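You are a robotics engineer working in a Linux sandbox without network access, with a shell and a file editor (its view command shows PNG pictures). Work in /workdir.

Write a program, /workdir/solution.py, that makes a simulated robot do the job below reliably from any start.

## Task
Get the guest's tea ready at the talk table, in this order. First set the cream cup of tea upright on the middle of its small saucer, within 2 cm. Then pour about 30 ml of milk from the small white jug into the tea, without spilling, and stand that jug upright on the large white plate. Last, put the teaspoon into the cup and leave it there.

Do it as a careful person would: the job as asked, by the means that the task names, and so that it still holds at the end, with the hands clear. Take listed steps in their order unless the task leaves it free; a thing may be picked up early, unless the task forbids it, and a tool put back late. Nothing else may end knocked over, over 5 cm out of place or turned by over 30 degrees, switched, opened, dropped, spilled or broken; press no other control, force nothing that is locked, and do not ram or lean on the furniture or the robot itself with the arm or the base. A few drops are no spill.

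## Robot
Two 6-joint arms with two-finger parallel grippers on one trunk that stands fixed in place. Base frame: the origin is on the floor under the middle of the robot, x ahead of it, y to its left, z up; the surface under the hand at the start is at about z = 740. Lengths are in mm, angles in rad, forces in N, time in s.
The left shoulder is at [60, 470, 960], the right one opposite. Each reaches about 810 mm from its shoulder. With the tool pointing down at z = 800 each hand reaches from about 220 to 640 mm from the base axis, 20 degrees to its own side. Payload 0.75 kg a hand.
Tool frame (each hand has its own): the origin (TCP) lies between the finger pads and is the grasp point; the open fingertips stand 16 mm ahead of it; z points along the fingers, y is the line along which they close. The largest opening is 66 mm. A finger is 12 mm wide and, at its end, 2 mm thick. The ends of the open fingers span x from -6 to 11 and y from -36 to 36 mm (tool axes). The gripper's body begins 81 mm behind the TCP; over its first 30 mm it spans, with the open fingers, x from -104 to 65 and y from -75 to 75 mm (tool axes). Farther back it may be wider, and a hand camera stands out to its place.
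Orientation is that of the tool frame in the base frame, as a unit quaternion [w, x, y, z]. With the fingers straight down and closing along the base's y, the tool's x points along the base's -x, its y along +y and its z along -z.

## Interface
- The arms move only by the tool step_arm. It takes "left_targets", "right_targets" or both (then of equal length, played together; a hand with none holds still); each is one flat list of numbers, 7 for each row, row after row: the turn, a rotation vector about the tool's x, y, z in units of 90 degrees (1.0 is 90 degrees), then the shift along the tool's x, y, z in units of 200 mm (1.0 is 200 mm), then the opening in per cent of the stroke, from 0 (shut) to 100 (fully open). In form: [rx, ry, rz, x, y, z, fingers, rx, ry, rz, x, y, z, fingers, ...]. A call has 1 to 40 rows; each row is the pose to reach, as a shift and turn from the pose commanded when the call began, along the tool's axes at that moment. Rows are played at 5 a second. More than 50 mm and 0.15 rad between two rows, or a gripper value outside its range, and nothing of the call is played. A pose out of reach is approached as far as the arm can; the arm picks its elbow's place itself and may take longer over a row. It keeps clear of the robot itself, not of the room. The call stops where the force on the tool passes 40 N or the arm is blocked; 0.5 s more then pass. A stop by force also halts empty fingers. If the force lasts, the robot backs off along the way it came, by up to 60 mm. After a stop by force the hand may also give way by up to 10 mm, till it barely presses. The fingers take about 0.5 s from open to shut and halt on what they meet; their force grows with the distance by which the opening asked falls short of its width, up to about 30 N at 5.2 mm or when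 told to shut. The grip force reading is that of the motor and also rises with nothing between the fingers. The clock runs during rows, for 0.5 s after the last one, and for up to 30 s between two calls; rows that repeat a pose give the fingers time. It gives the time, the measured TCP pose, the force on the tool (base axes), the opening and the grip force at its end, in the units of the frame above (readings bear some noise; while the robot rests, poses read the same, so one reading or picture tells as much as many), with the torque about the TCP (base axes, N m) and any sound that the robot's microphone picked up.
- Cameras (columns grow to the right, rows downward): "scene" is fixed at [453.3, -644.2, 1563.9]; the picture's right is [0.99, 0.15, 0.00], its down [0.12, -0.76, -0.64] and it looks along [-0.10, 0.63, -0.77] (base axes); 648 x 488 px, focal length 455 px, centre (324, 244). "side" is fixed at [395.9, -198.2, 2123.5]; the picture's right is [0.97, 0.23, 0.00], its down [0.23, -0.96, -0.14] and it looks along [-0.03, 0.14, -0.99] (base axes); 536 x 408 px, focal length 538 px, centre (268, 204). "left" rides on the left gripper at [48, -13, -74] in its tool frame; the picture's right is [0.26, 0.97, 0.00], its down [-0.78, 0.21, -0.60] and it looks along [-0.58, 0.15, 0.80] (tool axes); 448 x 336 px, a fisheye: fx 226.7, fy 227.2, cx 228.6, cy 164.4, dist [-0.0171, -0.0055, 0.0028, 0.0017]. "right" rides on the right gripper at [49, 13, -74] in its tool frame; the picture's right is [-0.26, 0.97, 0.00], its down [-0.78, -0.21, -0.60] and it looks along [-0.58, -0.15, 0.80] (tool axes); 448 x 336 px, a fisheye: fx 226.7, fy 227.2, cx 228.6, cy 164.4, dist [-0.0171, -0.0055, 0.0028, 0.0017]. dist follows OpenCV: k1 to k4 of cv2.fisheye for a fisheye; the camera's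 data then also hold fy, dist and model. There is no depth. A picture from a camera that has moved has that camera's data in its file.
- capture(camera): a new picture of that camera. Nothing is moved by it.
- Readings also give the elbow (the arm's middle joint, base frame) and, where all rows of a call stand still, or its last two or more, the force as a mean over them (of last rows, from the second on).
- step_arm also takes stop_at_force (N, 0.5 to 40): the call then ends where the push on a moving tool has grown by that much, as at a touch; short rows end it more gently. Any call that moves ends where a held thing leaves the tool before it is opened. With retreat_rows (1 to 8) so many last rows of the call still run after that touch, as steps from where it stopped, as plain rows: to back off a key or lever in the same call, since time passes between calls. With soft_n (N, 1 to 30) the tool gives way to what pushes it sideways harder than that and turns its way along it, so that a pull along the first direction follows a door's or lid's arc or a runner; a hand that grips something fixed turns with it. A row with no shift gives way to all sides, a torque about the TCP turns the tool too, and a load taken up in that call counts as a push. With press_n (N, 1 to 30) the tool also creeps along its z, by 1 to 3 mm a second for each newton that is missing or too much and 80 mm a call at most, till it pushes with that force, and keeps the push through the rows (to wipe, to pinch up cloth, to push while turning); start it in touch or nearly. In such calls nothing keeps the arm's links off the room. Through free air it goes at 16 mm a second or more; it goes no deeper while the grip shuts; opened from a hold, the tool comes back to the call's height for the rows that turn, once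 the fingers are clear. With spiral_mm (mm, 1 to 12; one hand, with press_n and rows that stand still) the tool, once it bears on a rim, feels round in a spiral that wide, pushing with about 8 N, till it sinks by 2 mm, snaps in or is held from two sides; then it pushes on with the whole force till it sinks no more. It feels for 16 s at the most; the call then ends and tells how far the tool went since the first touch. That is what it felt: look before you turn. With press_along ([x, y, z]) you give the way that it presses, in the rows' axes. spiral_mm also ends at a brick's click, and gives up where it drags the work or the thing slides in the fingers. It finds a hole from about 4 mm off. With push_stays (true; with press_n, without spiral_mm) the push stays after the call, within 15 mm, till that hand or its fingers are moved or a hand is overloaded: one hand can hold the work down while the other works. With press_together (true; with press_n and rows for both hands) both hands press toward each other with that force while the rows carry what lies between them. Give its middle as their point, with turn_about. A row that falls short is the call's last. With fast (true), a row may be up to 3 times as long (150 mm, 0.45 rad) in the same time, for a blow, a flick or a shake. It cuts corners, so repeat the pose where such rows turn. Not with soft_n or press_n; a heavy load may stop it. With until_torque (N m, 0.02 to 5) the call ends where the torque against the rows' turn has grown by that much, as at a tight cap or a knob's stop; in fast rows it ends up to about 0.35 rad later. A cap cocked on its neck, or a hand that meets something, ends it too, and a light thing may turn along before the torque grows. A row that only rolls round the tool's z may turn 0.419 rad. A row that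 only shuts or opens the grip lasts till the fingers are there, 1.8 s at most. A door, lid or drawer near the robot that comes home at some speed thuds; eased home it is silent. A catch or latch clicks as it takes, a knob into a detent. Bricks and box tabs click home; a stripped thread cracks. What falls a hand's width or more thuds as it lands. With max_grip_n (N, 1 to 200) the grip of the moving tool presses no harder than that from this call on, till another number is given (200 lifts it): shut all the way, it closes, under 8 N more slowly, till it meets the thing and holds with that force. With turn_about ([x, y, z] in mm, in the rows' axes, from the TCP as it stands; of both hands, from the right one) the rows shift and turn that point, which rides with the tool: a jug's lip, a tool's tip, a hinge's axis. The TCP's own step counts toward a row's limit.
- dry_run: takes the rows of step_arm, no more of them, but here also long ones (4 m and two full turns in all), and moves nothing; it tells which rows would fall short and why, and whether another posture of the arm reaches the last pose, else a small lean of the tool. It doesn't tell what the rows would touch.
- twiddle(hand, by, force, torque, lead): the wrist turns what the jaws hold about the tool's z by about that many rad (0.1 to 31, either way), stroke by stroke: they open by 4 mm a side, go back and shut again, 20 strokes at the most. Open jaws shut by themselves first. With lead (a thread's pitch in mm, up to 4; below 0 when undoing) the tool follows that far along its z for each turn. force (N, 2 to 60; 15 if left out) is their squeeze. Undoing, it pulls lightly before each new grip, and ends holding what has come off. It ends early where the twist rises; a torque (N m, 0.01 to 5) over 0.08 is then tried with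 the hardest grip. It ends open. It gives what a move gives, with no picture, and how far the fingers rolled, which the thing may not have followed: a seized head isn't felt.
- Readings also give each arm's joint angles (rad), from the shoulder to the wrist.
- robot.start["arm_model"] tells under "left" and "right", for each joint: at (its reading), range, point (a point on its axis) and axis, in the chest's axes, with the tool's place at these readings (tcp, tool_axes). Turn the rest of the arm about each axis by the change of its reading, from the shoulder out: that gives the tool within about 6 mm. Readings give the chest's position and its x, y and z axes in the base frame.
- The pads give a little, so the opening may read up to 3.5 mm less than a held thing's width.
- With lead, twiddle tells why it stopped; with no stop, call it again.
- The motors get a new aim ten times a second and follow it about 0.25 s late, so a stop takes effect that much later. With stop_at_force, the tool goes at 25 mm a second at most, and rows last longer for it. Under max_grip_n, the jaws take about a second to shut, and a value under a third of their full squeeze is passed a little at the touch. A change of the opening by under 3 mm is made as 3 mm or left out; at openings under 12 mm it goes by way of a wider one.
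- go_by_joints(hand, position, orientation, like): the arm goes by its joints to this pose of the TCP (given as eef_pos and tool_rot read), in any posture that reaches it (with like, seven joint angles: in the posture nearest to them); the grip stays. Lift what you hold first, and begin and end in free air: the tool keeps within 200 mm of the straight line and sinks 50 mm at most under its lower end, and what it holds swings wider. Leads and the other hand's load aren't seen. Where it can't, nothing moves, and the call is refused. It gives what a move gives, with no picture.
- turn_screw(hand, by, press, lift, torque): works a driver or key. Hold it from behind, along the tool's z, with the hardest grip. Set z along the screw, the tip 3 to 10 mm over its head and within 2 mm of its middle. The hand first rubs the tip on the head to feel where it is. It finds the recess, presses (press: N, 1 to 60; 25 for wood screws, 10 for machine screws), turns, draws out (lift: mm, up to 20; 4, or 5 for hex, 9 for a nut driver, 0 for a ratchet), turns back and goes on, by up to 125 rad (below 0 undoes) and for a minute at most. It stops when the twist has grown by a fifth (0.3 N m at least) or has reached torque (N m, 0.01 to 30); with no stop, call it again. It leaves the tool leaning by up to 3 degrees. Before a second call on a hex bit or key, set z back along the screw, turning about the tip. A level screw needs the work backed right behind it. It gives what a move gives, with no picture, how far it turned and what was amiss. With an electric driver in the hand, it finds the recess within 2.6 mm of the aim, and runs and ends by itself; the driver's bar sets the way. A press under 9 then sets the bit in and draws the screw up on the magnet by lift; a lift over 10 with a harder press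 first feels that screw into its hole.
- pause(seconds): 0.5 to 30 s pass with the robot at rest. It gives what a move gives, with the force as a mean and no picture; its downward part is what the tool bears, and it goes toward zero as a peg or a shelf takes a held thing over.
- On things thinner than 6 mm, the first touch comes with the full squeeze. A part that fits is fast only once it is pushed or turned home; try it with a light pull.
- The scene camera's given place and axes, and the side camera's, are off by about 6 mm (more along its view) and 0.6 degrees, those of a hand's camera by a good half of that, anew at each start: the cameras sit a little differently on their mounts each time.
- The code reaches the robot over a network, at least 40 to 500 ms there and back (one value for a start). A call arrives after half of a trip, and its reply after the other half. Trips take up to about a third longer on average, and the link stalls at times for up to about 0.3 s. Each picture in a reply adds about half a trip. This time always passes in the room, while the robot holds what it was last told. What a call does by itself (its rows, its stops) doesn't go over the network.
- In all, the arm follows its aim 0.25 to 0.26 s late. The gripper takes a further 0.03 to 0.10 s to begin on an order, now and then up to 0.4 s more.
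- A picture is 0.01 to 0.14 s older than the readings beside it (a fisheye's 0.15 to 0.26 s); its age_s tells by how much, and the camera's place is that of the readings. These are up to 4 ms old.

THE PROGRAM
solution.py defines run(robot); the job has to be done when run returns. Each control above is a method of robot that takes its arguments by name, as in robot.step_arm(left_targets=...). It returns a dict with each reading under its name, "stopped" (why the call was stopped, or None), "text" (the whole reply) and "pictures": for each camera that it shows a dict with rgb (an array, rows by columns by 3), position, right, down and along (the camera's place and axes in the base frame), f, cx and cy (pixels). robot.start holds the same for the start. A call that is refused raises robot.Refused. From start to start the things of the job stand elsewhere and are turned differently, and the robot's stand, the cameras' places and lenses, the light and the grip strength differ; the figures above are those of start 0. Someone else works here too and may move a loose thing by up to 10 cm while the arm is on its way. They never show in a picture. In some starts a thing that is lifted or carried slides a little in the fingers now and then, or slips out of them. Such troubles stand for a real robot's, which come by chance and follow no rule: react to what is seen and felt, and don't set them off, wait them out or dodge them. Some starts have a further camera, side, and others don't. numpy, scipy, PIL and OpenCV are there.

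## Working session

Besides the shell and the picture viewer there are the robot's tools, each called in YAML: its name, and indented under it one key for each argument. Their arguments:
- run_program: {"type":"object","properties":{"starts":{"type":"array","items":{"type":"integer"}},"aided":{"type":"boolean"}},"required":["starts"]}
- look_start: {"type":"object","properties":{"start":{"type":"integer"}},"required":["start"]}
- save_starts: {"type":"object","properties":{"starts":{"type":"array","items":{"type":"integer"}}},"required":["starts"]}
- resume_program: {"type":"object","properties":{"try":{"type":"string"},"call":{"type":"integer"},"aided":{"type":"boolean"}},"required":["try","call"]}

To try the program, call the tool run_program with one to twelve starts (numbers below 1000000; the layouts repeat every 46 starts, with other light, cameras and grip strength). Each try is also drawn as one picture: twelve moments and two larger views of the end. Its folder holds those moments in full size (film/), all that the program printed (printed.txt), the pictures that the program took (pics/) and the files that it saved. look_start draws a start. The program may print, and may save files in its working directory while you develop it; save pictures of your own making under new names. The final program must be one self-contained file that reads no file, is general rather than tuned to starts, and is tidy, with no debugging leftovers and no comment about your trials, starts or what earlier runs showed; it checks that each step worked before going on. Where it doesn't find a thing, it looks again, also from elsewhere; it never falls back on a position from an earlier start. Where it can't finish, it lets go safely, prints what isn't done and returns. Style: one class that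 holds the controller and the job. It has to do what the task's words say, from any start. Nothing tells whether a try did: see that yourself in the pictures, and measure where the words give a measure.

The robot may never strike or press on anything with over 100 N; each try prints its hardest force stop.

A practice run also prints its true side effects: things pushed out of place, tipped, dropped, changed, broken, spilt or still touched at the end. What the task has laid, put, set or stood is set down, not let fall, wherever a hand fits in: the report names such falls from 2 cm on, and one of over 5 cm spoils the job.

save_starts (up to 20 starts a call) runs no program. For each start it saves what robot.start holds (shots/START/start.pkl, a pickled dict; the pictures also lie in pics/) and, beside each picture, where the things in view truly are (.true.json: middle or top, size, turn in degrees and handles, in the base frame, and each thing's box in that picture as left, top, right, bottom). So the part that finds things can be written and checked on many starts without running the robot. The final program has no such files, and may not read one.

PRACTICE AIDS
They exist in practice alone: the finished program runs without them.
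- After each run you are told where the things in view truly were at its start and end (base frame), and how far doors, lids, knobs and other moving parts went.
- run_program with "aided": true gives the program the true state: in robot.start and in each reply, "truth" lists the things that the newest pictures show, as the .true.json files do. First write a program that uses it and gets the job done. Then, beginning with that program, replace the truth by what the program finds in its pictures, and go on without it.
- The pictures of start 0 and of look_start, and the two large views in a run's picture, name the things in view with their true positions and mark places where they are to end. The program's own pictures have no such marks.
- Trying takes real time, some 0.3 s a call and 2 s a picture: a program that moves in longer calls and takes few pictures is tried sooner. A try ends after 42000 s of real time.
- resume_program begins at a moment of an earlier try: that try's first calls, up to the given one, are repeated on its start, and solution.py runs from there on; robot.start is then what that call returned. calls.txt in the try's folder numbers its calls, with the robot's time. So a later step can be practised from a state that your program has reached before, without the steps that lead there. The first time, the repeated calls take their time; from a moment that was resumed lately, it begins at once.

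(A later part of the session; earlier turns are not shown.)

View /workdir/dev/v.png

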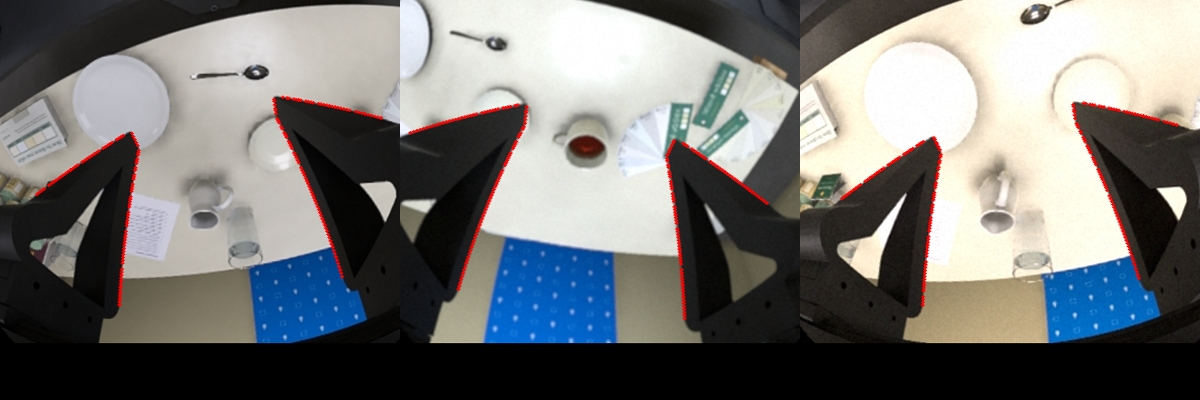

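```bash
cd /workdir; ls -la . src dev runs; wc -l src/*.py dev/*.py
```

```text
.:
total 44
drwxr-xr-x  8 agent agent 4096 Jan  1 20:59 .
drwxr-xr-x 22 root  root  4096 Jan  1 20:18 ..
drwxr-xr-x  2 agent agent 4096 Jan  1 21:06 dev
drwxr-xr-x  2 agent agent 4096 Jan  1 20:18 pics
drwxr-xr-x  8 agent agent 4096 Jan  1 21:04 runs
drwxr-xr-x 38 agent agent 4096 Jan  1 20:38 shots
-rw-r--r--  1 agent agent 6288 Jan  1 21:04 solution.py
drwxr-xr-x  2 agent agent 4096 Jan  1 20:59 src
drwxr-xr-x  3 agent agent 4096 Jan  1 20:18 start0

dev:
total 315640
drwxr-xr-x 2 agent agent      4096 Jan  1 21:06 .
drwxr-xr-x 8 agent agent      4096 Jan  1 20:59 ..
-rw-r--r-- 1 agent agent 150459766 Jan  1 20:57 bundle.pkl
-rw-r--r-- 1 agent agent      7498 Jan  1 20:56 bundle.py
-rw-r--r-- 1 agent agent 150519878 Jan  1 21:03 bundle2.pkl
-rw-r--r-- 1 agent agent      4263 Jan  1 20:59 bundle2.py
-rw-r--r-- 1 agent agent      5629 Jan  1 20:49 core.py
-rw-r--r-- 1 agent agent      1279 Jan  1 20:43 e1.py
-rw-r--r-- 1 agent agent      1926 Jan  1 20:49 e2.py
-rw-r--r-- 1 agent agent       659 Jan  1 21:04 e3.py
-rw-r--r-- 1 agent agent   4045552 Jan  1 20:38 m1.png
-rw-r--r-- 1 agent agent   4064632 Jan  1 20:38 m2.png
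-rw-r--r-- 1 agent agent   3828922 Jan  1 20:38 m3.png
-rw-r--r-- 1 agent agent   1902565 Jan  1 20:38 m4.png
-rw-r--r-- 1 agent agent       411 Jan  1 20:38 mont.py
-rw-r--r-- 1 agent agent      2588 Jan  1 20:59 shapes_dev.py
-rw-r--r-- 1 agent agent       522 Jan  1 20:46 sheet.py
-rw-r--r-- 1 agent agent       717 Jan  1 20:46 showlog.py
-rw-r--r-- 1 agent agent      1156 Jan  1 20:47 t1.py
-rw-r--r-- 1 agent agent      1487 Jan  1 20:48 t2.py
-rw-r--r-- 1 agent agent       875 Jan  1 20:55 t3.py
-rw-r--r-- 1 agent agent       363 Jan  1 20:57 t4.py
-rw-r--r-- 1 agent agent      2204 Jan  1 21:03 t5.py
-rw-r--r-- 1 agent agent       965 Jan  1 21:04 t6.py
-rw-r--r-- 1 agent agent      1623 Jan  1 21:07 t7.py
-rw-r--r-- 1 agent agent      3490 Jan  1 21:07 t8.py
-rw-r--r-- 1 agent agent       766 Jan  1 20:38 tab.py
-rw-r--r-- 1 agent agent    577708 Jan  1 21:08 v.png
-rw-r--r-- 1 agent agent   7690520 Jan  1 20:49 views0.pkl
-rw-r--r-- 1 agent agent      5022 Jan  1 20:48 vis.py

runs:
total 32
drwxr-xr-x 8 agent agent 4096 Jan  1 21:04 .
drwxr-xr-x 8 agent agent 4096 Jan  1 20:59 ..
drwxr-xr-x 4 agent agent 4096 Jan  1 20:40 003_start0
drwxr-xr-x 4 agent agent 4096 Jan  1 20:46 004_start0
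drwxr-xr-x 4 agent agent 4096 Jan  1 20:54 005_start1
drwxr-xr-x 4 agent agent 4096 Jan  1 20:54 005_start20
drwxr-xr-x 4 agent agent 4096 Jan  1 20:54 005_start5
drwxr-xr-x 4 agent agent 4096 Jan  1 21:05 006_start1

src:
total 24
drwxr-xr-x 2 agent agent 4096 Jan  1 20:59 .
drwxr-xr-x 8 agent agent 4096 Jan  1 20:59 ..
-rw-r--r-- 1 agent agent 1831 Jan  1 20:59 a_geom.py
-rw-r--r-- 1 agent agent 8299 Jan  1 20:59 b_vision.py
   89 src/a_geom.py
  176 src/b_vision.py
  106 dev/bundle.py
   64 dev/bundle2.py
   96 dev/core.py
   18 dev/e1.py
   24 dev/e2.py
   13 dev/e3.py
   11 dev/mont.py
   30 dev/shapes_dev.py
    8 dev/sheet.py
    9 dev/showlog.py
   16 dev/t1.py
   24 dev/t2.py
   14 dev/t3.py
    7 dev/t4.py
   29 dev/t5.py
   24 dev/t6.py
   28 dev/t7.py
   42 dev/t8.py
   13 dev/tab.py
   83 dev/vis.py
  924 total
```

```bash
cd /workdir; cat src/a_geom.py src/b_vision.py
```

```text
"""Tea service: cup on its saucer, 30 ml of milk, jug on the plate, spoon in the cup.

Lengths are in mm and angles in rad; a pose is a 4 x 4 matrix.
"""
from types import SimpleNamespace as Record

import cv2
import numpy as np
from scipy.interpolate import CubicSpline, PchipInterpolator
from scipy.spatial.transform import Rotation

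DEG = np.pi / 180
UP = np.array([0.0, 0.0, 1.0])
TABLE = 740.0


# ---------------------------------------------------------------- poses

def unit(v):
    return v / (np.linalg.norm(v, axis=-1, keepdims=True) + 1e-12)


def rot(v):
    return cv2.Rodrigues(np.asarray(v, float))[0]


def rot_x(a):
    return rot([a, 0, 0])


def rot_y(a):
    return rot([0, a, 0])


def rot_z(a):
    return rot([0, 0, a])


def rot_vector(R):
    return Rotation.from_matrix(R).as_rotvec()


def pose(R=np.eye(3), p=(0, 0, 0)):
    T = np.eye(4)
    T[:3, :3], T[:3, 3] = R, p
    return T


def inverse(T):
    return pose(T[:3, :3].T, -T[:3, :3].T @ T[:3, 3])


def apply(T, points):
    return np.asarray(points, float) @ T[:3, :3].T + T[:3, 3]


def shifted(T, by):
    return pose(T[:3, :3], T[:3, 3] + by)


def nudged(T, twist):
    """T turned about its own origin and shifted, both in the axes it is given in."""
    return pose(rot(twist[:3]) @ T[:3, :3], T[:3, 3] + twist[3:])


def twist_between(A, B):
    return np.r_[rot_vector(B[:3, :3] @ A[:3, :3].T), B[:3, 3] - A[:3, 3]]


def heading(v):
    return np.arctan2(v[1], v[0])


def level(a):
    return np.array([np.cos(a), np.sin(a), 0.0])


def wrap(a):
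    return (a + np.pi) % (2 * np.pi) - np.pi


def tilt_of(T):
    return np.arccos(np.clip(T[2, 2], -1, 1))


def pointing(azimuth, pitch):
    """Tool axes with level jaws, the fingers heading to azimuth and pitch below level."""
    return rot_z(azimuth) @ rot_y(pitch + np.pi / 2)


# ---------------------------------------------------------------- pictures

def stated_pose(picture):
    u, _, v = np.linalg.svd(np.c_[picture["right"], picture["down"], picture["along"]])
    return pose(u @ v, picture["position"])


def project(picture, camera, points):
    c = (points - camera[:3, 3]) @ camera[:3, :3]
    if "dist" in picture:
        r = np.hypot(c[..., 0], c[..., 1]) + 1e-9
        angle = np.minimum(np.arctan2(r, c[..., 2]), 1.5)
        scale = angle * np.polyval([*picture["dist"][::-1], 1], angle ** 2) / r
    else:
        scale = 1 / np.maximum(c[..., 2], 1.0)
    return np.stack([picture["cx"] + picture["f"] * scale * c[..., 0],
                     picture["cy"] + picture.get("fy", picture["f"]) * scale * c[..., 1]], -1)


def sample(image, uv):
    uv = uv.astype(np.float32)
    return cv2.remap(image, uv[..., 0], uv[..., 1], cv2.INTER_LINEAR,
                     borderMode=cv2.BORDER_REPLICATE)


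def blur(image, sigma):
    return cv2.GaussianBlur(image, (0, 0), sigma)


def gradient(image):
    return np.dstack([cv2.Sobel(image, cv2.CV_32F, 1, 0), cv2.Sobel(image, cv2.CV_32F, 0, 1)]) / 8


def make_view(name, picture):
    """A picture with its edge maps: 16 directions of falling brightness, 8 of any change."""
    rgb = picture["rgb"].astype(np.float32)
    grey = rgb.mean(2)
    tint = rgb[..., 2] - rgb[..., :2].mean(2)
    lit = (grey > 110) & (grey < 250)
    channels, floors = [], []
    for plane, sigma in ((grey, 0.7), (tint, 1.0)):
        fine = gradient(blur(plane, sigma))
        size = np.linalg.norm(fine, axis=2)
        floor = max(2.2 * np.median(size[lit]), 1.5) if lit.any() else 2.0
        sharp = np.maximum(size - 0.8 * np.linalg.norm(gradient(blur(plane, 2.5)), axis=2), 0)
        sharp *= (size / (cv2.dilate(size, np.ones((3, 3))) + 1e-3)) ** 2
        strength = sharp ** 2 / (sharp ** 2 + floor ** 2)
        falls = [-(fine @ level(k * np.pi / 8)[:2].astype(np.float32)) / (size + 1e-3)
                 for k in range(16)]
        channels.append(np.array([strength * np.maximum(f, 0) ** 6 for f in falls]))
        floors.append(floor)
    either = np.maximum(*channels)
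    either = np.maximum(either[:8], either[8:])
    maps = np.concatenate([np.maximum(channels[0], 0.3 * np.concatenate([either] * 2)), either])
    planes = np.dstack([blur(grey, 0.6) / floors[0], blur(tint, 0.9) / floors[1]])
    return Record(name=name, picture=picture, rgb=rgb, grey=grey, planes=planes, maps=maps,
                  spread={}, blind=np.zeros(grey.shape, bool))


def edge_maps(view, reach):
    """The edge maps widened by reach pixels, less the clutter around."""
    if reach not in view.spread:
        disc = cv2.getStructuringElement(cv2.MORPH_ELLIPSE, (2 * reach + 1,) * 2)
        maps = [blur(cv2.dilate(m * ~view.blind, disc), 0.6 + 0.6 * reach) for m in view.maps]
        width = 4 * reach + 13
        maps = np.array([m - 0.8 * cv2.blur(m, (width, width)) for m in maps])
        maps[:, view.blind] = 0
        maps[:, [0, -1]] = maps[:, :, [0, -1]] = 0
        view.spread[reach] = maps
    return view.spread[reach]


def edge_support(view, reach, uv, normal, polarity):
    """How well each point lies on an edge of its direction; uv may stack many guesses."""
    maps = edge_maps(view, reach)
    turn = np.round(np.arctan2(normal[..., 1], normal[..., 0]) * 8 / np.pi).astype(int)
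    channel = np.where(polarity == 0, 16 + turn % 8, (turn + 8 * (polarity > 0)) % 16)
    u = np.clip(uv[..., 0] + 0.5, 0, maps.shape[2] - 1).astype(int)
    v = np.clip(uv[..., 1] + 0.5, 0, maps.shape[1] - 1).astype(int)
    return maps[channel, v, u]


def in_sight(view, uv):
    rows, columns = view.blind.shape
    u = np.clip(uv[..., 0] + 0.5, 0, columns - 1).astype(int)
    v = np.clip(uv[..., 1] + 0.5, 0, rows - 1).astype(int)
    return (u > 2) & (u < columns - 3) & (v > 2) & (v < rows - 3) & ~view.blind[v, u]


def nearest_edges(view, uv, normal, polarity, reach):
    """Offset along each normal to the most likely edge, and how clear that edge is."""
    steps = np.arange(-reach - 1.5, reach + 1.51, 0.5)
    line = uv[:, None] + steps[:, None] * normal[:, None]
    along = (normal[:, ::-1] * [1, -1])[:, None]
    profile = sum(sample(view.planes, line + k * along) for k in (-1.5, 0, 1.5)) / 3
    slope = profile[:, 2:] - profile[:, :-2]
    size = np.hypot(slope[..., 0], 0.7 * slope[..., 1])
    before, here, after = size[:, :-2], size[:, 1:-1], size[:, 2:]
    offset = steps[2:-2] - 0.25 * (after - before) / np.minimum(after + before - 2 * here, -1e-6)
    clear = here ** 2 / (here ** 2 + 1.2) * ((here >= after) & (here > before))
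    clear *= np.where(slope[:, 1:-1, 0] * polarity[:, None] < 0, 0.25, 1.0)
    best = np.argmax(clear * np.minimum(here, 8) ** 0.3 * np.exp(-1.4 * (offset / reach) ** 2), 1)
    rows = np.arange(len(uv))
    return np.clip(offset[rows, best], -reach, reach), clear[rows, best]


# ---------------------------------------------------------------- outlines
# An outline is a table of short tube pieces: centre, tangent, radius, slope of the radius,
# the side that is seen, and whether the picture turns darker (-1) or lighter (1) beyond it.

def band(centres, radius=0.0, sides=(1, -1), polarity=(0, 0), slope=0.0):
    centres = np.asarray(centres, float)
    tangents = unit(np.gradient(centres, axis=0))
    ones = np.ones(len(centres))
    return np.vstack([np.c_[centres, tangents, radius * ones, slope * ones, side * ones, dark * ones]
                      for side, dark in zip(sides, polarity)])


def circle(radius, z, count=200):
    a = np.linspace(0, 2 * np.pi, count, endpoint=False)
    return np.c_[radius * np.cos(a), radius * np.sin(a), z + 0 * a]


def turned_wall(heights, radii, low, high):
    profile = PchipInterpolator(heights, radii)
    z = np.linspace(low, high, 240)
    return band(np.c_[0 * z, 0 * z, z], profile(z), slope=profile(z, 1))


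def loop(xs, zs, count=90):
    xz = CubicSpline(range(len(xs)), np.c_[xs, zs])(np.linspace(0, len(xs) - 1, count))
    return np.insert(xz, 1, 0, axis=1)


def silhouette(pieces, eye):
    """Where the sight lines from eye graze the pieces: points, normals, and which exist."""
    centre, tangent = pieces[:, :3], pieces[:, 3:6]
    radius, slope, side = pieces[:, 6:7], pieces[:, 7:8], pieces[:, 8:9]
    height = ((eye - centre) * tangent).sum(1, keepdims=True)
    across = eye - centre - height * tangent
    cosine = (radius + slope * height) / (np.linalg.norm(across, axis=1, keepdims=True) + 1e-9)
    exists = np.abs(cosine[:, 0]) < 0.995
    cosine = np.clip(cosine, -1, 1)
    out = cosine * unit(across) + side * np.sqrt(1 - cosine ** 2) * np.cross(tangent, unit(across))
    return centre + radius * out, unit(out - slope * tangent), exists


def behind(shape, points, eye, slack):
    """Which points the shape's round body hides from eye, all in the shape's frame."""
    ray = unit(eye - points)
    flat = np.maximum((ray[:, :2] ** 2).sum(1), 1e-6)
    closest = np.clip(-(points[:, :2] * ray[:, :2]).sum(1) / flat - 70, 0,
                      np.linalg.norm(eye - points, axis=1))
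    p = points[:, None] + (closest[:, None] + np.arange(2, 140, 4.0))[..., None] * ray[:, None]
    wall = np.interp(p[..., 2], shape.heights, shape.radii, left=-99, right=-99)
    return (np.hypot(p[..., 0], p[..., 1]) < wall + slack).any(1)


def outline(shape, place, picture, camera, spacing=3.0):
    """The shape's visible outline at place, thinned to about spacing pixels."""
    eye = apply(inverse(place), camera[:3, 3])
    points, normals, exists = silhouette(shape.pieces, eye)
    uv = project(picture, camera, apply(place, points))
    run = np.cumsum(np.minimum(np.linalg.norm(np.diff(uv, axis=0), axis=1), spacing)) // spacing
    index = 1 + np.flatnonzero((np.diff(run, prepend=0) > 0) & exists[1:])
    index = index[shape.shows(points[index], normals[index], shape.pieces[index], eye)]
    world = apply(place, points[index])
    normal = unit(project(picture, camera, world + 0.2 * normals[index] @ place[:3, :3].T) - uv[index])
    return Record(index=index, points=world, uv=uv[index], normal=normal,
                  polarity=shape.pieces[index, 9])


def part_of(line, keep):
    return Record(**{key: value[keep] for key, value in vars(line).items()})
```

```bash
cd /workdir; cat dev/core.py dev/vis.py dev/shapes_dev.py
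```

```text
import numpy as np, cv2, pickle
from scipy.spatial.transform import Rotation as Rot
def rot(v): return cv2.Rodrigues(np.asarray(v,float))[0]
def rvec(R): return Rot.from_matrix(R).as_rotvec()
def pose(R,p):
    T=np.eye(4); T[:3,:3]=R; T[:3,3]=p; return T
def inv(T): return pose(T[:3,:3].T,-T[:3,:3].T@T[:3,3])
def q2R(q): return Rot.from_quat([q[1],q[2],q[3],q[0]]).as_matrix()
def R2q(R):
    q=Rot.from_matrix(R).as_quat(); return [float(q[3]),float(q[0]),float(q[1]),float(q[2])]
def toolR(az,pitch,roll=0):
    "az: heading of the fingers, pitch: below horizontal (deg)"
    a,p=np.radians([az,pitch])
    z=np.array([np.cos(a)*np.cos(p),np.sin(a)*np.cos(p),-np.sin(p)]); y=np.array([-np.sin(a),np.cos(a),0])
    return np.c_[np.cross(y,z),y,z]@rot([0,0,np.radians(roll)])
def campose(p):
    R=np.c_[p['right'],p['down'],p['along']]; u,_,v=np.linalg.svd(R); return pose(u@v,p['position'])
def project(p,T,X):
    c=(np.asarray(X,float)-T[:3,3])@T[:3,:3]
    if 'dist' in p:
        r=np.hypot(c[...,0],c[...,1])+1e-9; th=np.arctan2(r,c[...,2]); k=p['dist']; t2=th*th
        s=th*(1+t2*(k[0]+t2*(k[1]+t2*(k[2]+t2*k[3]))))/r
        return np.stack([p['cx']+p['f']*s*c[...,0],p['cy']+p['fy']*s*c[...,1]],-1)
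    z=np.maximum(c[...,2],1e-3)
    return np.stack([p['cx']+p['f']*c[...,0]/z,p['cy']+p['f']*c[...,1]/z],-1)
def rays(p,T,uv):
    uv=np.asarray(uv,float); x=(uv[...,0]-p['cx'])/p['f']; y=(uv[...,1]-p['cy'])/p.get('fy',p['f'])
    if 'dist' in p:
        d=np.hypot(x,y)+1e-9; th=d.copy(); k=p['dist']
        for _ in range(8):
            t2=th*th; th=d/(1+t2*(k[0]+t2*(k[1]+t2*(k[2]+t2*k[3]))))
        c=np.stack([x/d*np.sin(th),y/d*np.sin(th),np.cos(th)],-1)
    else:
        c=np.stack([x,y,np.ones_like(x)],-1); c/=np.linalg.norm(c,axis=-1,keepdims=True)
    return c@T[:3,:3].T
class Bot:
    def __init__(s,robot):
        s.robot=robot; s.last=robot.start; s.log=[]
        s.cmd={h:s.read(h) for h in('left','right')}; s.grip={h:100. for h in s.cmd}
        s.log.append(dict(kind='start',r=robot.start))
    def read(s,h): return pose(q2R(s.last[h+'_tool_rot']),s.last[h+'_eef_pos'])
    def play(s,h,Ts,grip=None,**kw):
        if grip is not None: s.grip[h]=grip
        for i in range(0,len(Ts),40):
            B=inv(s.cmd[h]); rows=[]
            for T in Ts[i:i+40]:
                D=B@T; rows+=list(rvec(D[:3,:3])/(np.pi/2))+list(D[:3,3]/200)+[s.grip[h]]
            s.last=s.robot.step_arm(**{h+'_targets':[float(x) for x in rows]},**kw)
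            s.cmd[h]=Ts[i:i+40][-1]
            s.log.append(dict(kind='move',h=h,cmd=s.cmd[h],r=s.last))
            if s.last['stopped']:
                print('stopped',s.last['stopped']); s.cmd[h]=s.read(h); return False
        return True
    def move(s,h,T,v=30,w=0.12,hold=0,grip=None,**kw):
        A=s.cmd[h]; dr=rvec(A[:3,:3].T@T[:3,:3]); dp=T[:3,3]-A[:3,3]
        n=int(np.ceil(1.57*max(np.linalg.norm(dp)/v,np.linalg.norm(dr)/w,0.1)))
        u=(1-np.cos(np.pi*np.arange(1,n+1)/n))/2
        return s.play(h,[pose(A[:3,:3]@rot(dr*t),A[:3,3]+dp*t) for t in u]+[T]*hold,grip,**kw)
    def jump(s,h,T,**kw):
        s.last=s.robot.go_by_joints(hand=h,position=[float(x) for x in T[:3,3]],orientation=R2q(T[:3,:3]),**kw); s.cmd[h]=T
        s.log.append(dict(kind='move',h=h,cmd=T,r=s.last))
    def snap(s,c,tag=''):
        r=s.robot.capture(camera=c); s.log.append(dict(kind='pic',cam=c,tag=tag,pic=r['pictures'][c],truth=r.get('truth'),r=s.last,cmd=dict(s.cmd))); return r['pictures'][c]
    def pause(s,t=0.5):
        s.last=s.robot.pause(seconds=t)
    def save(s): pickle.dump(s.log,open('log.pkl','wb'))
    def truth(s,n):
        for e in s.log[::-1]:
            for t in (e.get('truth') or e['r'].get('truth') or []):
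                if t['name']==n: return t
SIDE={'right':1.,'left':-1.}
def Rx(a): c,s=np.cos(a),np.sin(a); return np.array([[1,0,0],[0,c,-s],[0,s,c]])
def Ry(a): c,s=np.cos(a),np.sin(a); return np.array([[c,0,s],[0,1,0],[-s,0,c]])
def Rz(a): c,s=np.cos(a),np.sin(a); return np.array([[c,-s,0],[s,c,0],[0,0,1]])
def fk(h,q):
    m=SIDE[h]; p=np.array([60,-470*m,960.]); R=Rz(m*q[0])@Ry(q[1]); p=p+R@[60,0,300]
    R=R@Ry(q[2]-np.pi/2); p=p+R@[300,0,0]; R=R@Rx(m*q[3])@Ry(q[4])@Rx(m*q[5])
    return pose(R@Ry(np.pi/2),p+R@[199.8,0,0])
def ik(h,T,near=None):
    m=SIDE[h]; w=T[:3,3]-199.8*T[:3,2]-[60,-470*m,960.]; a=np.arctan2(w[1],w[0]); r=np.hypot(w[0],w[1]); d=np.hypot(r,w[2]); L1=np.hypot(60,300)
    if d>L1+300: return None
    e=np.arctan2(w[2],r); q1=np.pi/2-e-np.arccos((L1**2+d*d-9e4)/(2*L1*d))-np.arctan2(60,300); fp=np.arccos((9e4+d*d-L1**2)/(600*d))-e
    M=(Rz(a)@Ry(fp)).T@T[:3,:3]@Ry(-np.pi/2); sols=[]
    for s in(1,-1):
        sols.append(np.array([m*a,q1,fp-q1+np.pi/2,m*np.arctan2(s*M[1,0],-s*M[2,0]),s*np.arccos(np.clip(M[0,0],-1,1)),m*np.arctan2(s*M[0,1],s*M[0,2])]))
    return sols[0] if near is None else min(sols,key=lambda q:np.abs(q-near).sum())
def joints(r,h): return np.delete(r[h+'_joint angles'],2)
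def goq(b,h,q1,hold=2,w=0.10,**kw):
    q0=ik(h,b.cmd[h],joints(b.last,h)); d=q1-q0
    n=int(np.ceil(1.57*max(np.abs(d).max()/w,np.linalg.norm(rvec(fk(h,q0)[:3,:3].T@fk(h,q1)[:3,:3]))/w,np.linalg.norm(fk(h,q0)[:3,3]-fk(h,q1)[:3,3])/30,0.1)))
    while True:
        Ts=[fk(h,q0+d*t) for t in (1-np.cos(np.pi*np.arange(0,n+1)/n))/2]
        if max(np.linalg.norm(rvec(A[:3,:3].T@B[:3,:3])) for A,B in zip(Ts,Ts[1:]))<.14 and max(np.linalg.norm(A[:3,3]-B[:3,3]) for A,B in zip(Ts,Ts[1:]))<45: break
        n+=2
    return b.play(h,Ts[1:]+[Ts[-1]]*hold,**kw)
def goodq(q): return q is not None and q[4]>.3 and q[4]<2 and abs(q[3])<1.7 and abs(q[5])<2.8 and q[2]>.55 and q[2]<2.6
import sys; sys.path.insert(0,'/workdir/dev')
from core import *
from scipy.interpolate import PchipInterpolator, CubicSpline
from types import SimpleNamespace as NS
def unit(v): return v/(np.linalg.norm(v,axis=-1,keepdims=True)+1e-12)
def tube(c,r,slope=None,tag=0):
    c=np.asarray(c,float); t=unit(np.gradient(c,axis=0)); n=len(c)
    return np.c_[c,t,np.broadcast_to(r,n),np.zeros(n) if slope is None else slope,np.full(n,tag)]
def ring(r,z,n=48,w=0.,tag=0):
    a=np.arange(-1,n+1)*2*np.pi/n; r=r(a) if callable(r) else r; z=z(a) if callable(z) else z+0*a
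    return tube(np.c_[r*np.cos(a),r*np.sin(a),z],w,tag=tag)[1:-1]
def lathe(zs,rs,z0,z1,n=24,tag=0):
    f=PchipInterpolator(zs,rs); z=np.linspace(z0,z1,n); return tube(np.c_[0*z,0*z,z],f(z),f(z,1),tag)
def outline(tb,eye):
    "contour points, outward normals, for both sides of each ring"
    c,t,r,k=tb[:,:3],tb[:,3:6],tb[:,6],tb[:,7]
    v=eye-c; h=(v*t).sum(1); e=v-h[:,None]*t; rho=np.linalg.norm(e,axis=1)+1e-9; e/=rho[:,None]; b=np.cross(t,e)
    cs=(r+k*h)/rho; ok=np.abs(cs)<.98; cs=np.clip(cs,-1,1); sn=np.sqrt(1-cs*cs)
    d=np.concatenate([cs[:,None]*e+s*sn[:,None]*b for s in(1,-1)])
    T2=lambda a:np.concatenate([a,a])
    return T2(c)+T2(r)[:,None]*d, unit(d-T2(k)[:,None]*T2(t)), T2(ok), np.repeat([1,-1],len(c)), T2(tb[:,8])
def hidden(X,eye,zs,rs,margin=1.5):
    d=unit(eye-X); P=X[:,None]+d[:,None]*np.arange(3,110,4.)[:,None]
    return (np.hypot(P[...,0],P[...,1])<np.interp(P[...,2],zs,rs,left=0,right=0)-margin).any(1)
def jug_model(p):
    zs=[0,8,20,32,44,56,68,80,90,98]; rs=p[:10]
    rimr,rimz,w,sp,sw,spz=p[10:16]
    bump=lambda a:np.clip(1-np.abs((a%(2*np.pi))-np.pi)/(sw/10),0,1)
    sm=lambda b:b*b*(3-2*b)
    rim=ring(lambda a:rimr+sp*sm(bump(a))**(p[29]/10),lambda a:rimz+spz*bump(a)**2,64,w,1)
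    hx=p[16:22]; hz=p[22:28]; u=np.linspace(0,5,34); f=CubicSpline(np.arange(6),np.c_[hx,hz])(u)
    handle=tube(np.c_[f[:,0],0*u,f[:,1]],p[28],tag=2)
    return NS(tb=np.vstack([lathe(zs,rs,3,96,32),rim,handle,ring(rs[0],0.5,36,0,3)]),zs=zs,rs=rs)
JUG=np.array([24,28,32.5,34,33,30.5,28,27,27.5,29, 27.5,98.5,1.5,11,8,0, 33,52,66,65,48,28, 34,44,62,81,89,82, 4.5,15.])
def cup_model(p):
    zs=[0,4,10,20,35,55,71]; rs=p[:7]
    hx=p[10:16]; hz=p[16:22]; u=np.linspace(0,5,28); f=CubicSpline(np.arange(6),np.c_[hx,hz])(u)
    return NS(tb=np.vstack([lathe(zs,rs,2,69,28),ring(p[7],p[8],64,p[9],1),tube(np.c_[f[:,0],0*u,f[:,1]],p[22],tag=2)]),zs=zs,rs=rs)
CUP=np.array([31,36,38,39,40.5,42,43, 41,71,2, 40,56,68,68,56,42, 22,29,42,56,63,61, 4.])
def dish_model(p):
    return NS(tb=ring(p[0],p[1],72,0,4),zs=[0,p[1]],rs=[p[0]*.55,p[0]])
def contour(m,Tw,pic,Tc):
    eye=(inv(Tw)@Tc)[:3,3]; X,N,ok,side,tag=outline(m.tb,eye)
    ok&=~hidden(X,eye,m.zs,m.rs)
    rad=np.hypot(X[:,0],X[:,1]); ok&=~((tag==2)&(rad<np.interp(X[:,2],m.zs,m.rs)+3))
    ok&=~((tag>=3)&((N[:,:2]*X[:,:2]).sum(1)<0))
    if m.tb[:,8].max()==3: ok&=~((tag==0)&(X[:,2]>76)&(X[:,0]<-0.65*rad))
    Xw=X@Tw[:3,:3].T+Tw[:3,3]; uv=project(pic,Tc,Xw); n=unit(project(pic,Tc,Xw+.3*N@Tw[:3,:3].T)-uv)
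    return Xw,uv,n,ok,tag
def sample(img,uv): return cv2.remap(img,uv[...,0].astype(np.float32),uv[...,1].astype(np.float32),cv2.INTER_LINEAR,borderMode=cv2.BORDER_REPLICATE)
def edges(img,uv,n,reach,dark=62):
    d=np.arange(-reach-2,reach+2.01,.5); t=n[:,::-1]*[1,-1]
    pr=sum(sample(img,uv[:,None]+d[:,None]*n[:,None]+k*t[:,None]) for k in(-1.5,0,1.5))/3
    g=np.linalg.norm(pr[:,2:]-pr[:,:-2],axis=2); lum=pr.mean(2); d=d[1:-1]
    pk=(g[:,1:-1]>=g[:,2:])&(g[:,1:-1]>g[:,:-2]); den=g[:,2:]+g[:,:-2]-2*g[:,1:-1]
    off=d[1:-1]-.25*(g[:,2:]-g[:,:-2])/np.minimum(den,-1e-6)
    lo=cv2.erode(lum,np.ones((1,9)))[:,2:-2]
    sc=np.where(pk&(lo>dark)&(g[:,1:-1]>4),np.minimum(g[:,1:-1],40)**.7*np.exp(-.5*(off/(reach*.6))**2),0)
    j=sc.argmax(1); i=np.arange(len(j)); return off[i,j],np.where(sc[i,j]>0,np.minimum(g[:,1:-1][i,j]/12,1),0)
def draw(pic,uvs,box=None,sc=3,size=None):
    im=pic['rgb'][:,:,::-1]; allp=np.vstack([u for u,_ in uvs])
    if box is None:
        c=(allp.min(0)+allp.max(0))/2; r=(allp.max(0)-allp.min(0)).max()*.58
    else: c,r=np.array(box[:2]),box[2]
    size=size or int(2*r*sc); sc=size/(2*r); M=np.array([[sc,0,size/2-sc*c[0]],[0,sc,size/2-sc*c[1]]])
    o=cv2.warpAffine(im,M,(size,size),flags=cv2.INTER_CUBIC)
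    for u,col in uvs:
        for x in u@M[:,:2].T+M[:,2]: cv2.circle(o,tuple(np.round(x*16).astype(int).tolist()),18,col,-1,cv2.LINE_AA,4)
    return o
def sheet(ims,n,f='/workdir/dev/v.png'):
    ims=list(ims)
    while len(ims)%n: ims.append(ims[0]*0)
    cv2.imwrite(f,np.vstack([np.hstack(ims[i:i+n]) for i in range(0,len(ims),n)]))
def truths(s):
    import glob,json
    T={}
    for f in glob.glob(f'/workdir/shots/{s}/pics/*.true.json'):
        for t in json.load(open(f))['things']:
            if 'size' in t: T[t['name']]=t
    return T
def true_pose(t):
    off={'milk jug':16.5,'tea cup':15}.get(t['name'],0); R=Rz(np.radians(t['yaw']))
    return pose(R,np.r_[t['centre'][:2],740]-R[:,0]*off)
def vessel(heights,radii,pieces,extra=None):
    sh=Record(heights=np.array(heights,float),radii=np.array(radii,float),pieces=np.vstack(pieces))
    def shows(p,n,pc,eye):
        ok=~behind(sh,p,eye,-1.0)
        return ok if extra is None else ok&extra(p,n,pc)
    sh.shows=shows; return sh
def jug_model(p):
    zs=[0,8,20,32,44,56,68,80,90,98]; rs=p[:10]; rimr,rimz,w,sp,sw,spz=p[10:16]
    a=np.linspace(0,2*np.pi,200,endpoint=False); b=np.exp(-(np.abs(a-np.pi)/(sw/20))**(p[29]/10))
    rim=circle(rimr+sp*b,rimz+spz*b); hd=loop(p[16:22],p[22:28])[6:-9]
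    return vessel(zs,rs,[turned_wall(zs,rs,4,95),band(rim,w,polarity=(0,-1)),band(hd,p[28])],lambda P,n,pc:~((pc[:,6]>15)&(P[:,2]>76)&(P[:,0]<-18)))
JUG=np.array([26.7,30.2,33.9,36.5,35.7,33.2,30.7,28.6,29.3,30.1, 28.6,99.3,1.2,8.5,8,0.4, 32.8,55.1,70,65,48.1,27.6, 33.7,40.1,61.1,80.8,88.9,82.6, 5,17.])
def cup_model(p):
    zs=[0,5,13,22,36,54,71]; rs=[29,33,*p[3:8]]; hd=loop(p[11:17],p[17:23])[9:-9]
    tea=band(circle(p[24],p[25]),0,(1,),(1,))
    sh=vessel(zs,rs,[turned_wall(zs[2:],rs[2:],15,69),band(circle(p[8],p[9]),p[10],polarity=(0,-1)),band(hd,p[23]),band(circle(p[0],p[1]),p[2],(1,),(-1,)),tea])
    def shows(P,n,pc,eye):
        t=(p[9]-P[:,2])/(eye[2]-P[:,2]); top=P+t[:,None]*(eye-P)
        return np.where(pc[:,9]>0,(np.hypot(top[:,0],top[:,1])<p[8]-p[10]-1.5)&(eye[2]>p[9]),~behind(sh,P,eye,-1.)&~((pc[:,2]<15)&(pc[:,9]<0)&(n[:,2]>-.1)))
    sh.shows=shows; return sh
CUP=np.array([32,13.2,8.4, 40.8,41.5,41.8,42.4,43.3, 41.5,71.5,1.7, 40.2,54.3,64.2,67.5,58.1,40.2, 16,21.2,34.2,52.7,64.5,61.1, 4, 37.5,43.])
def dish_model(p):
    sh=vessel([0,p[1]],[p[0]*.55,p[0]-1],[band(circle(p[0],p[1],320),p[2],(1,),(-1,))]); sh.shows=lambda P,n,pc,eye:np.ones(len(P),bool); return sh
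def spoon_model(p):
    a=np.radians(np.linspace(-155,155,70)); bowl=np.c_[p[0]+p[1]*np.cos(a),p[2]*np.sin(a)*(1-p[3]/10*np.cos(a)),p[4]+p[5]*np.cos(a)]
    xs=[-66,-50,-25,0,18]; x=np.linspace(-65,17,50); w=PchipInterpolator(xs,p[6:11])(x); z=PchipInterpolator(xs,p[11:16])(x)
    a=np.radians(np.linspace(105,255,9)); end=np.c_[p[16]+4+4*np.cos(a),p[6]*np.sin(a),p[11]+0*a]
    sh=vessel([0,1],[0,0],[band(c,.8,(1,),(1,)) for c in(bowl,np.c_[x,w,z][::-1],end,np.c_[x,-w,z])]); sh.shows=lambda P,n,pc,eye:np.ones(len(P),bool); return sh
SPOON=np.array([46.9,21.8,13,.76,9.9,0,3.4,3.4,2.5,1.5,1.2,2.5,2.5,6.8,11.3,13,-69.])
MODELS={'milk jug':(jug_model,JUG,-1.45),'tea cup':(cup_model,CUP,.7),'saucer':(dish_model,np.array([64,18.5,1.6]),0),'side plate':(dish_model,np.array([98,19.5,1.2]),0),'teaspoon':(spoon_model,SPOON,0)}
```

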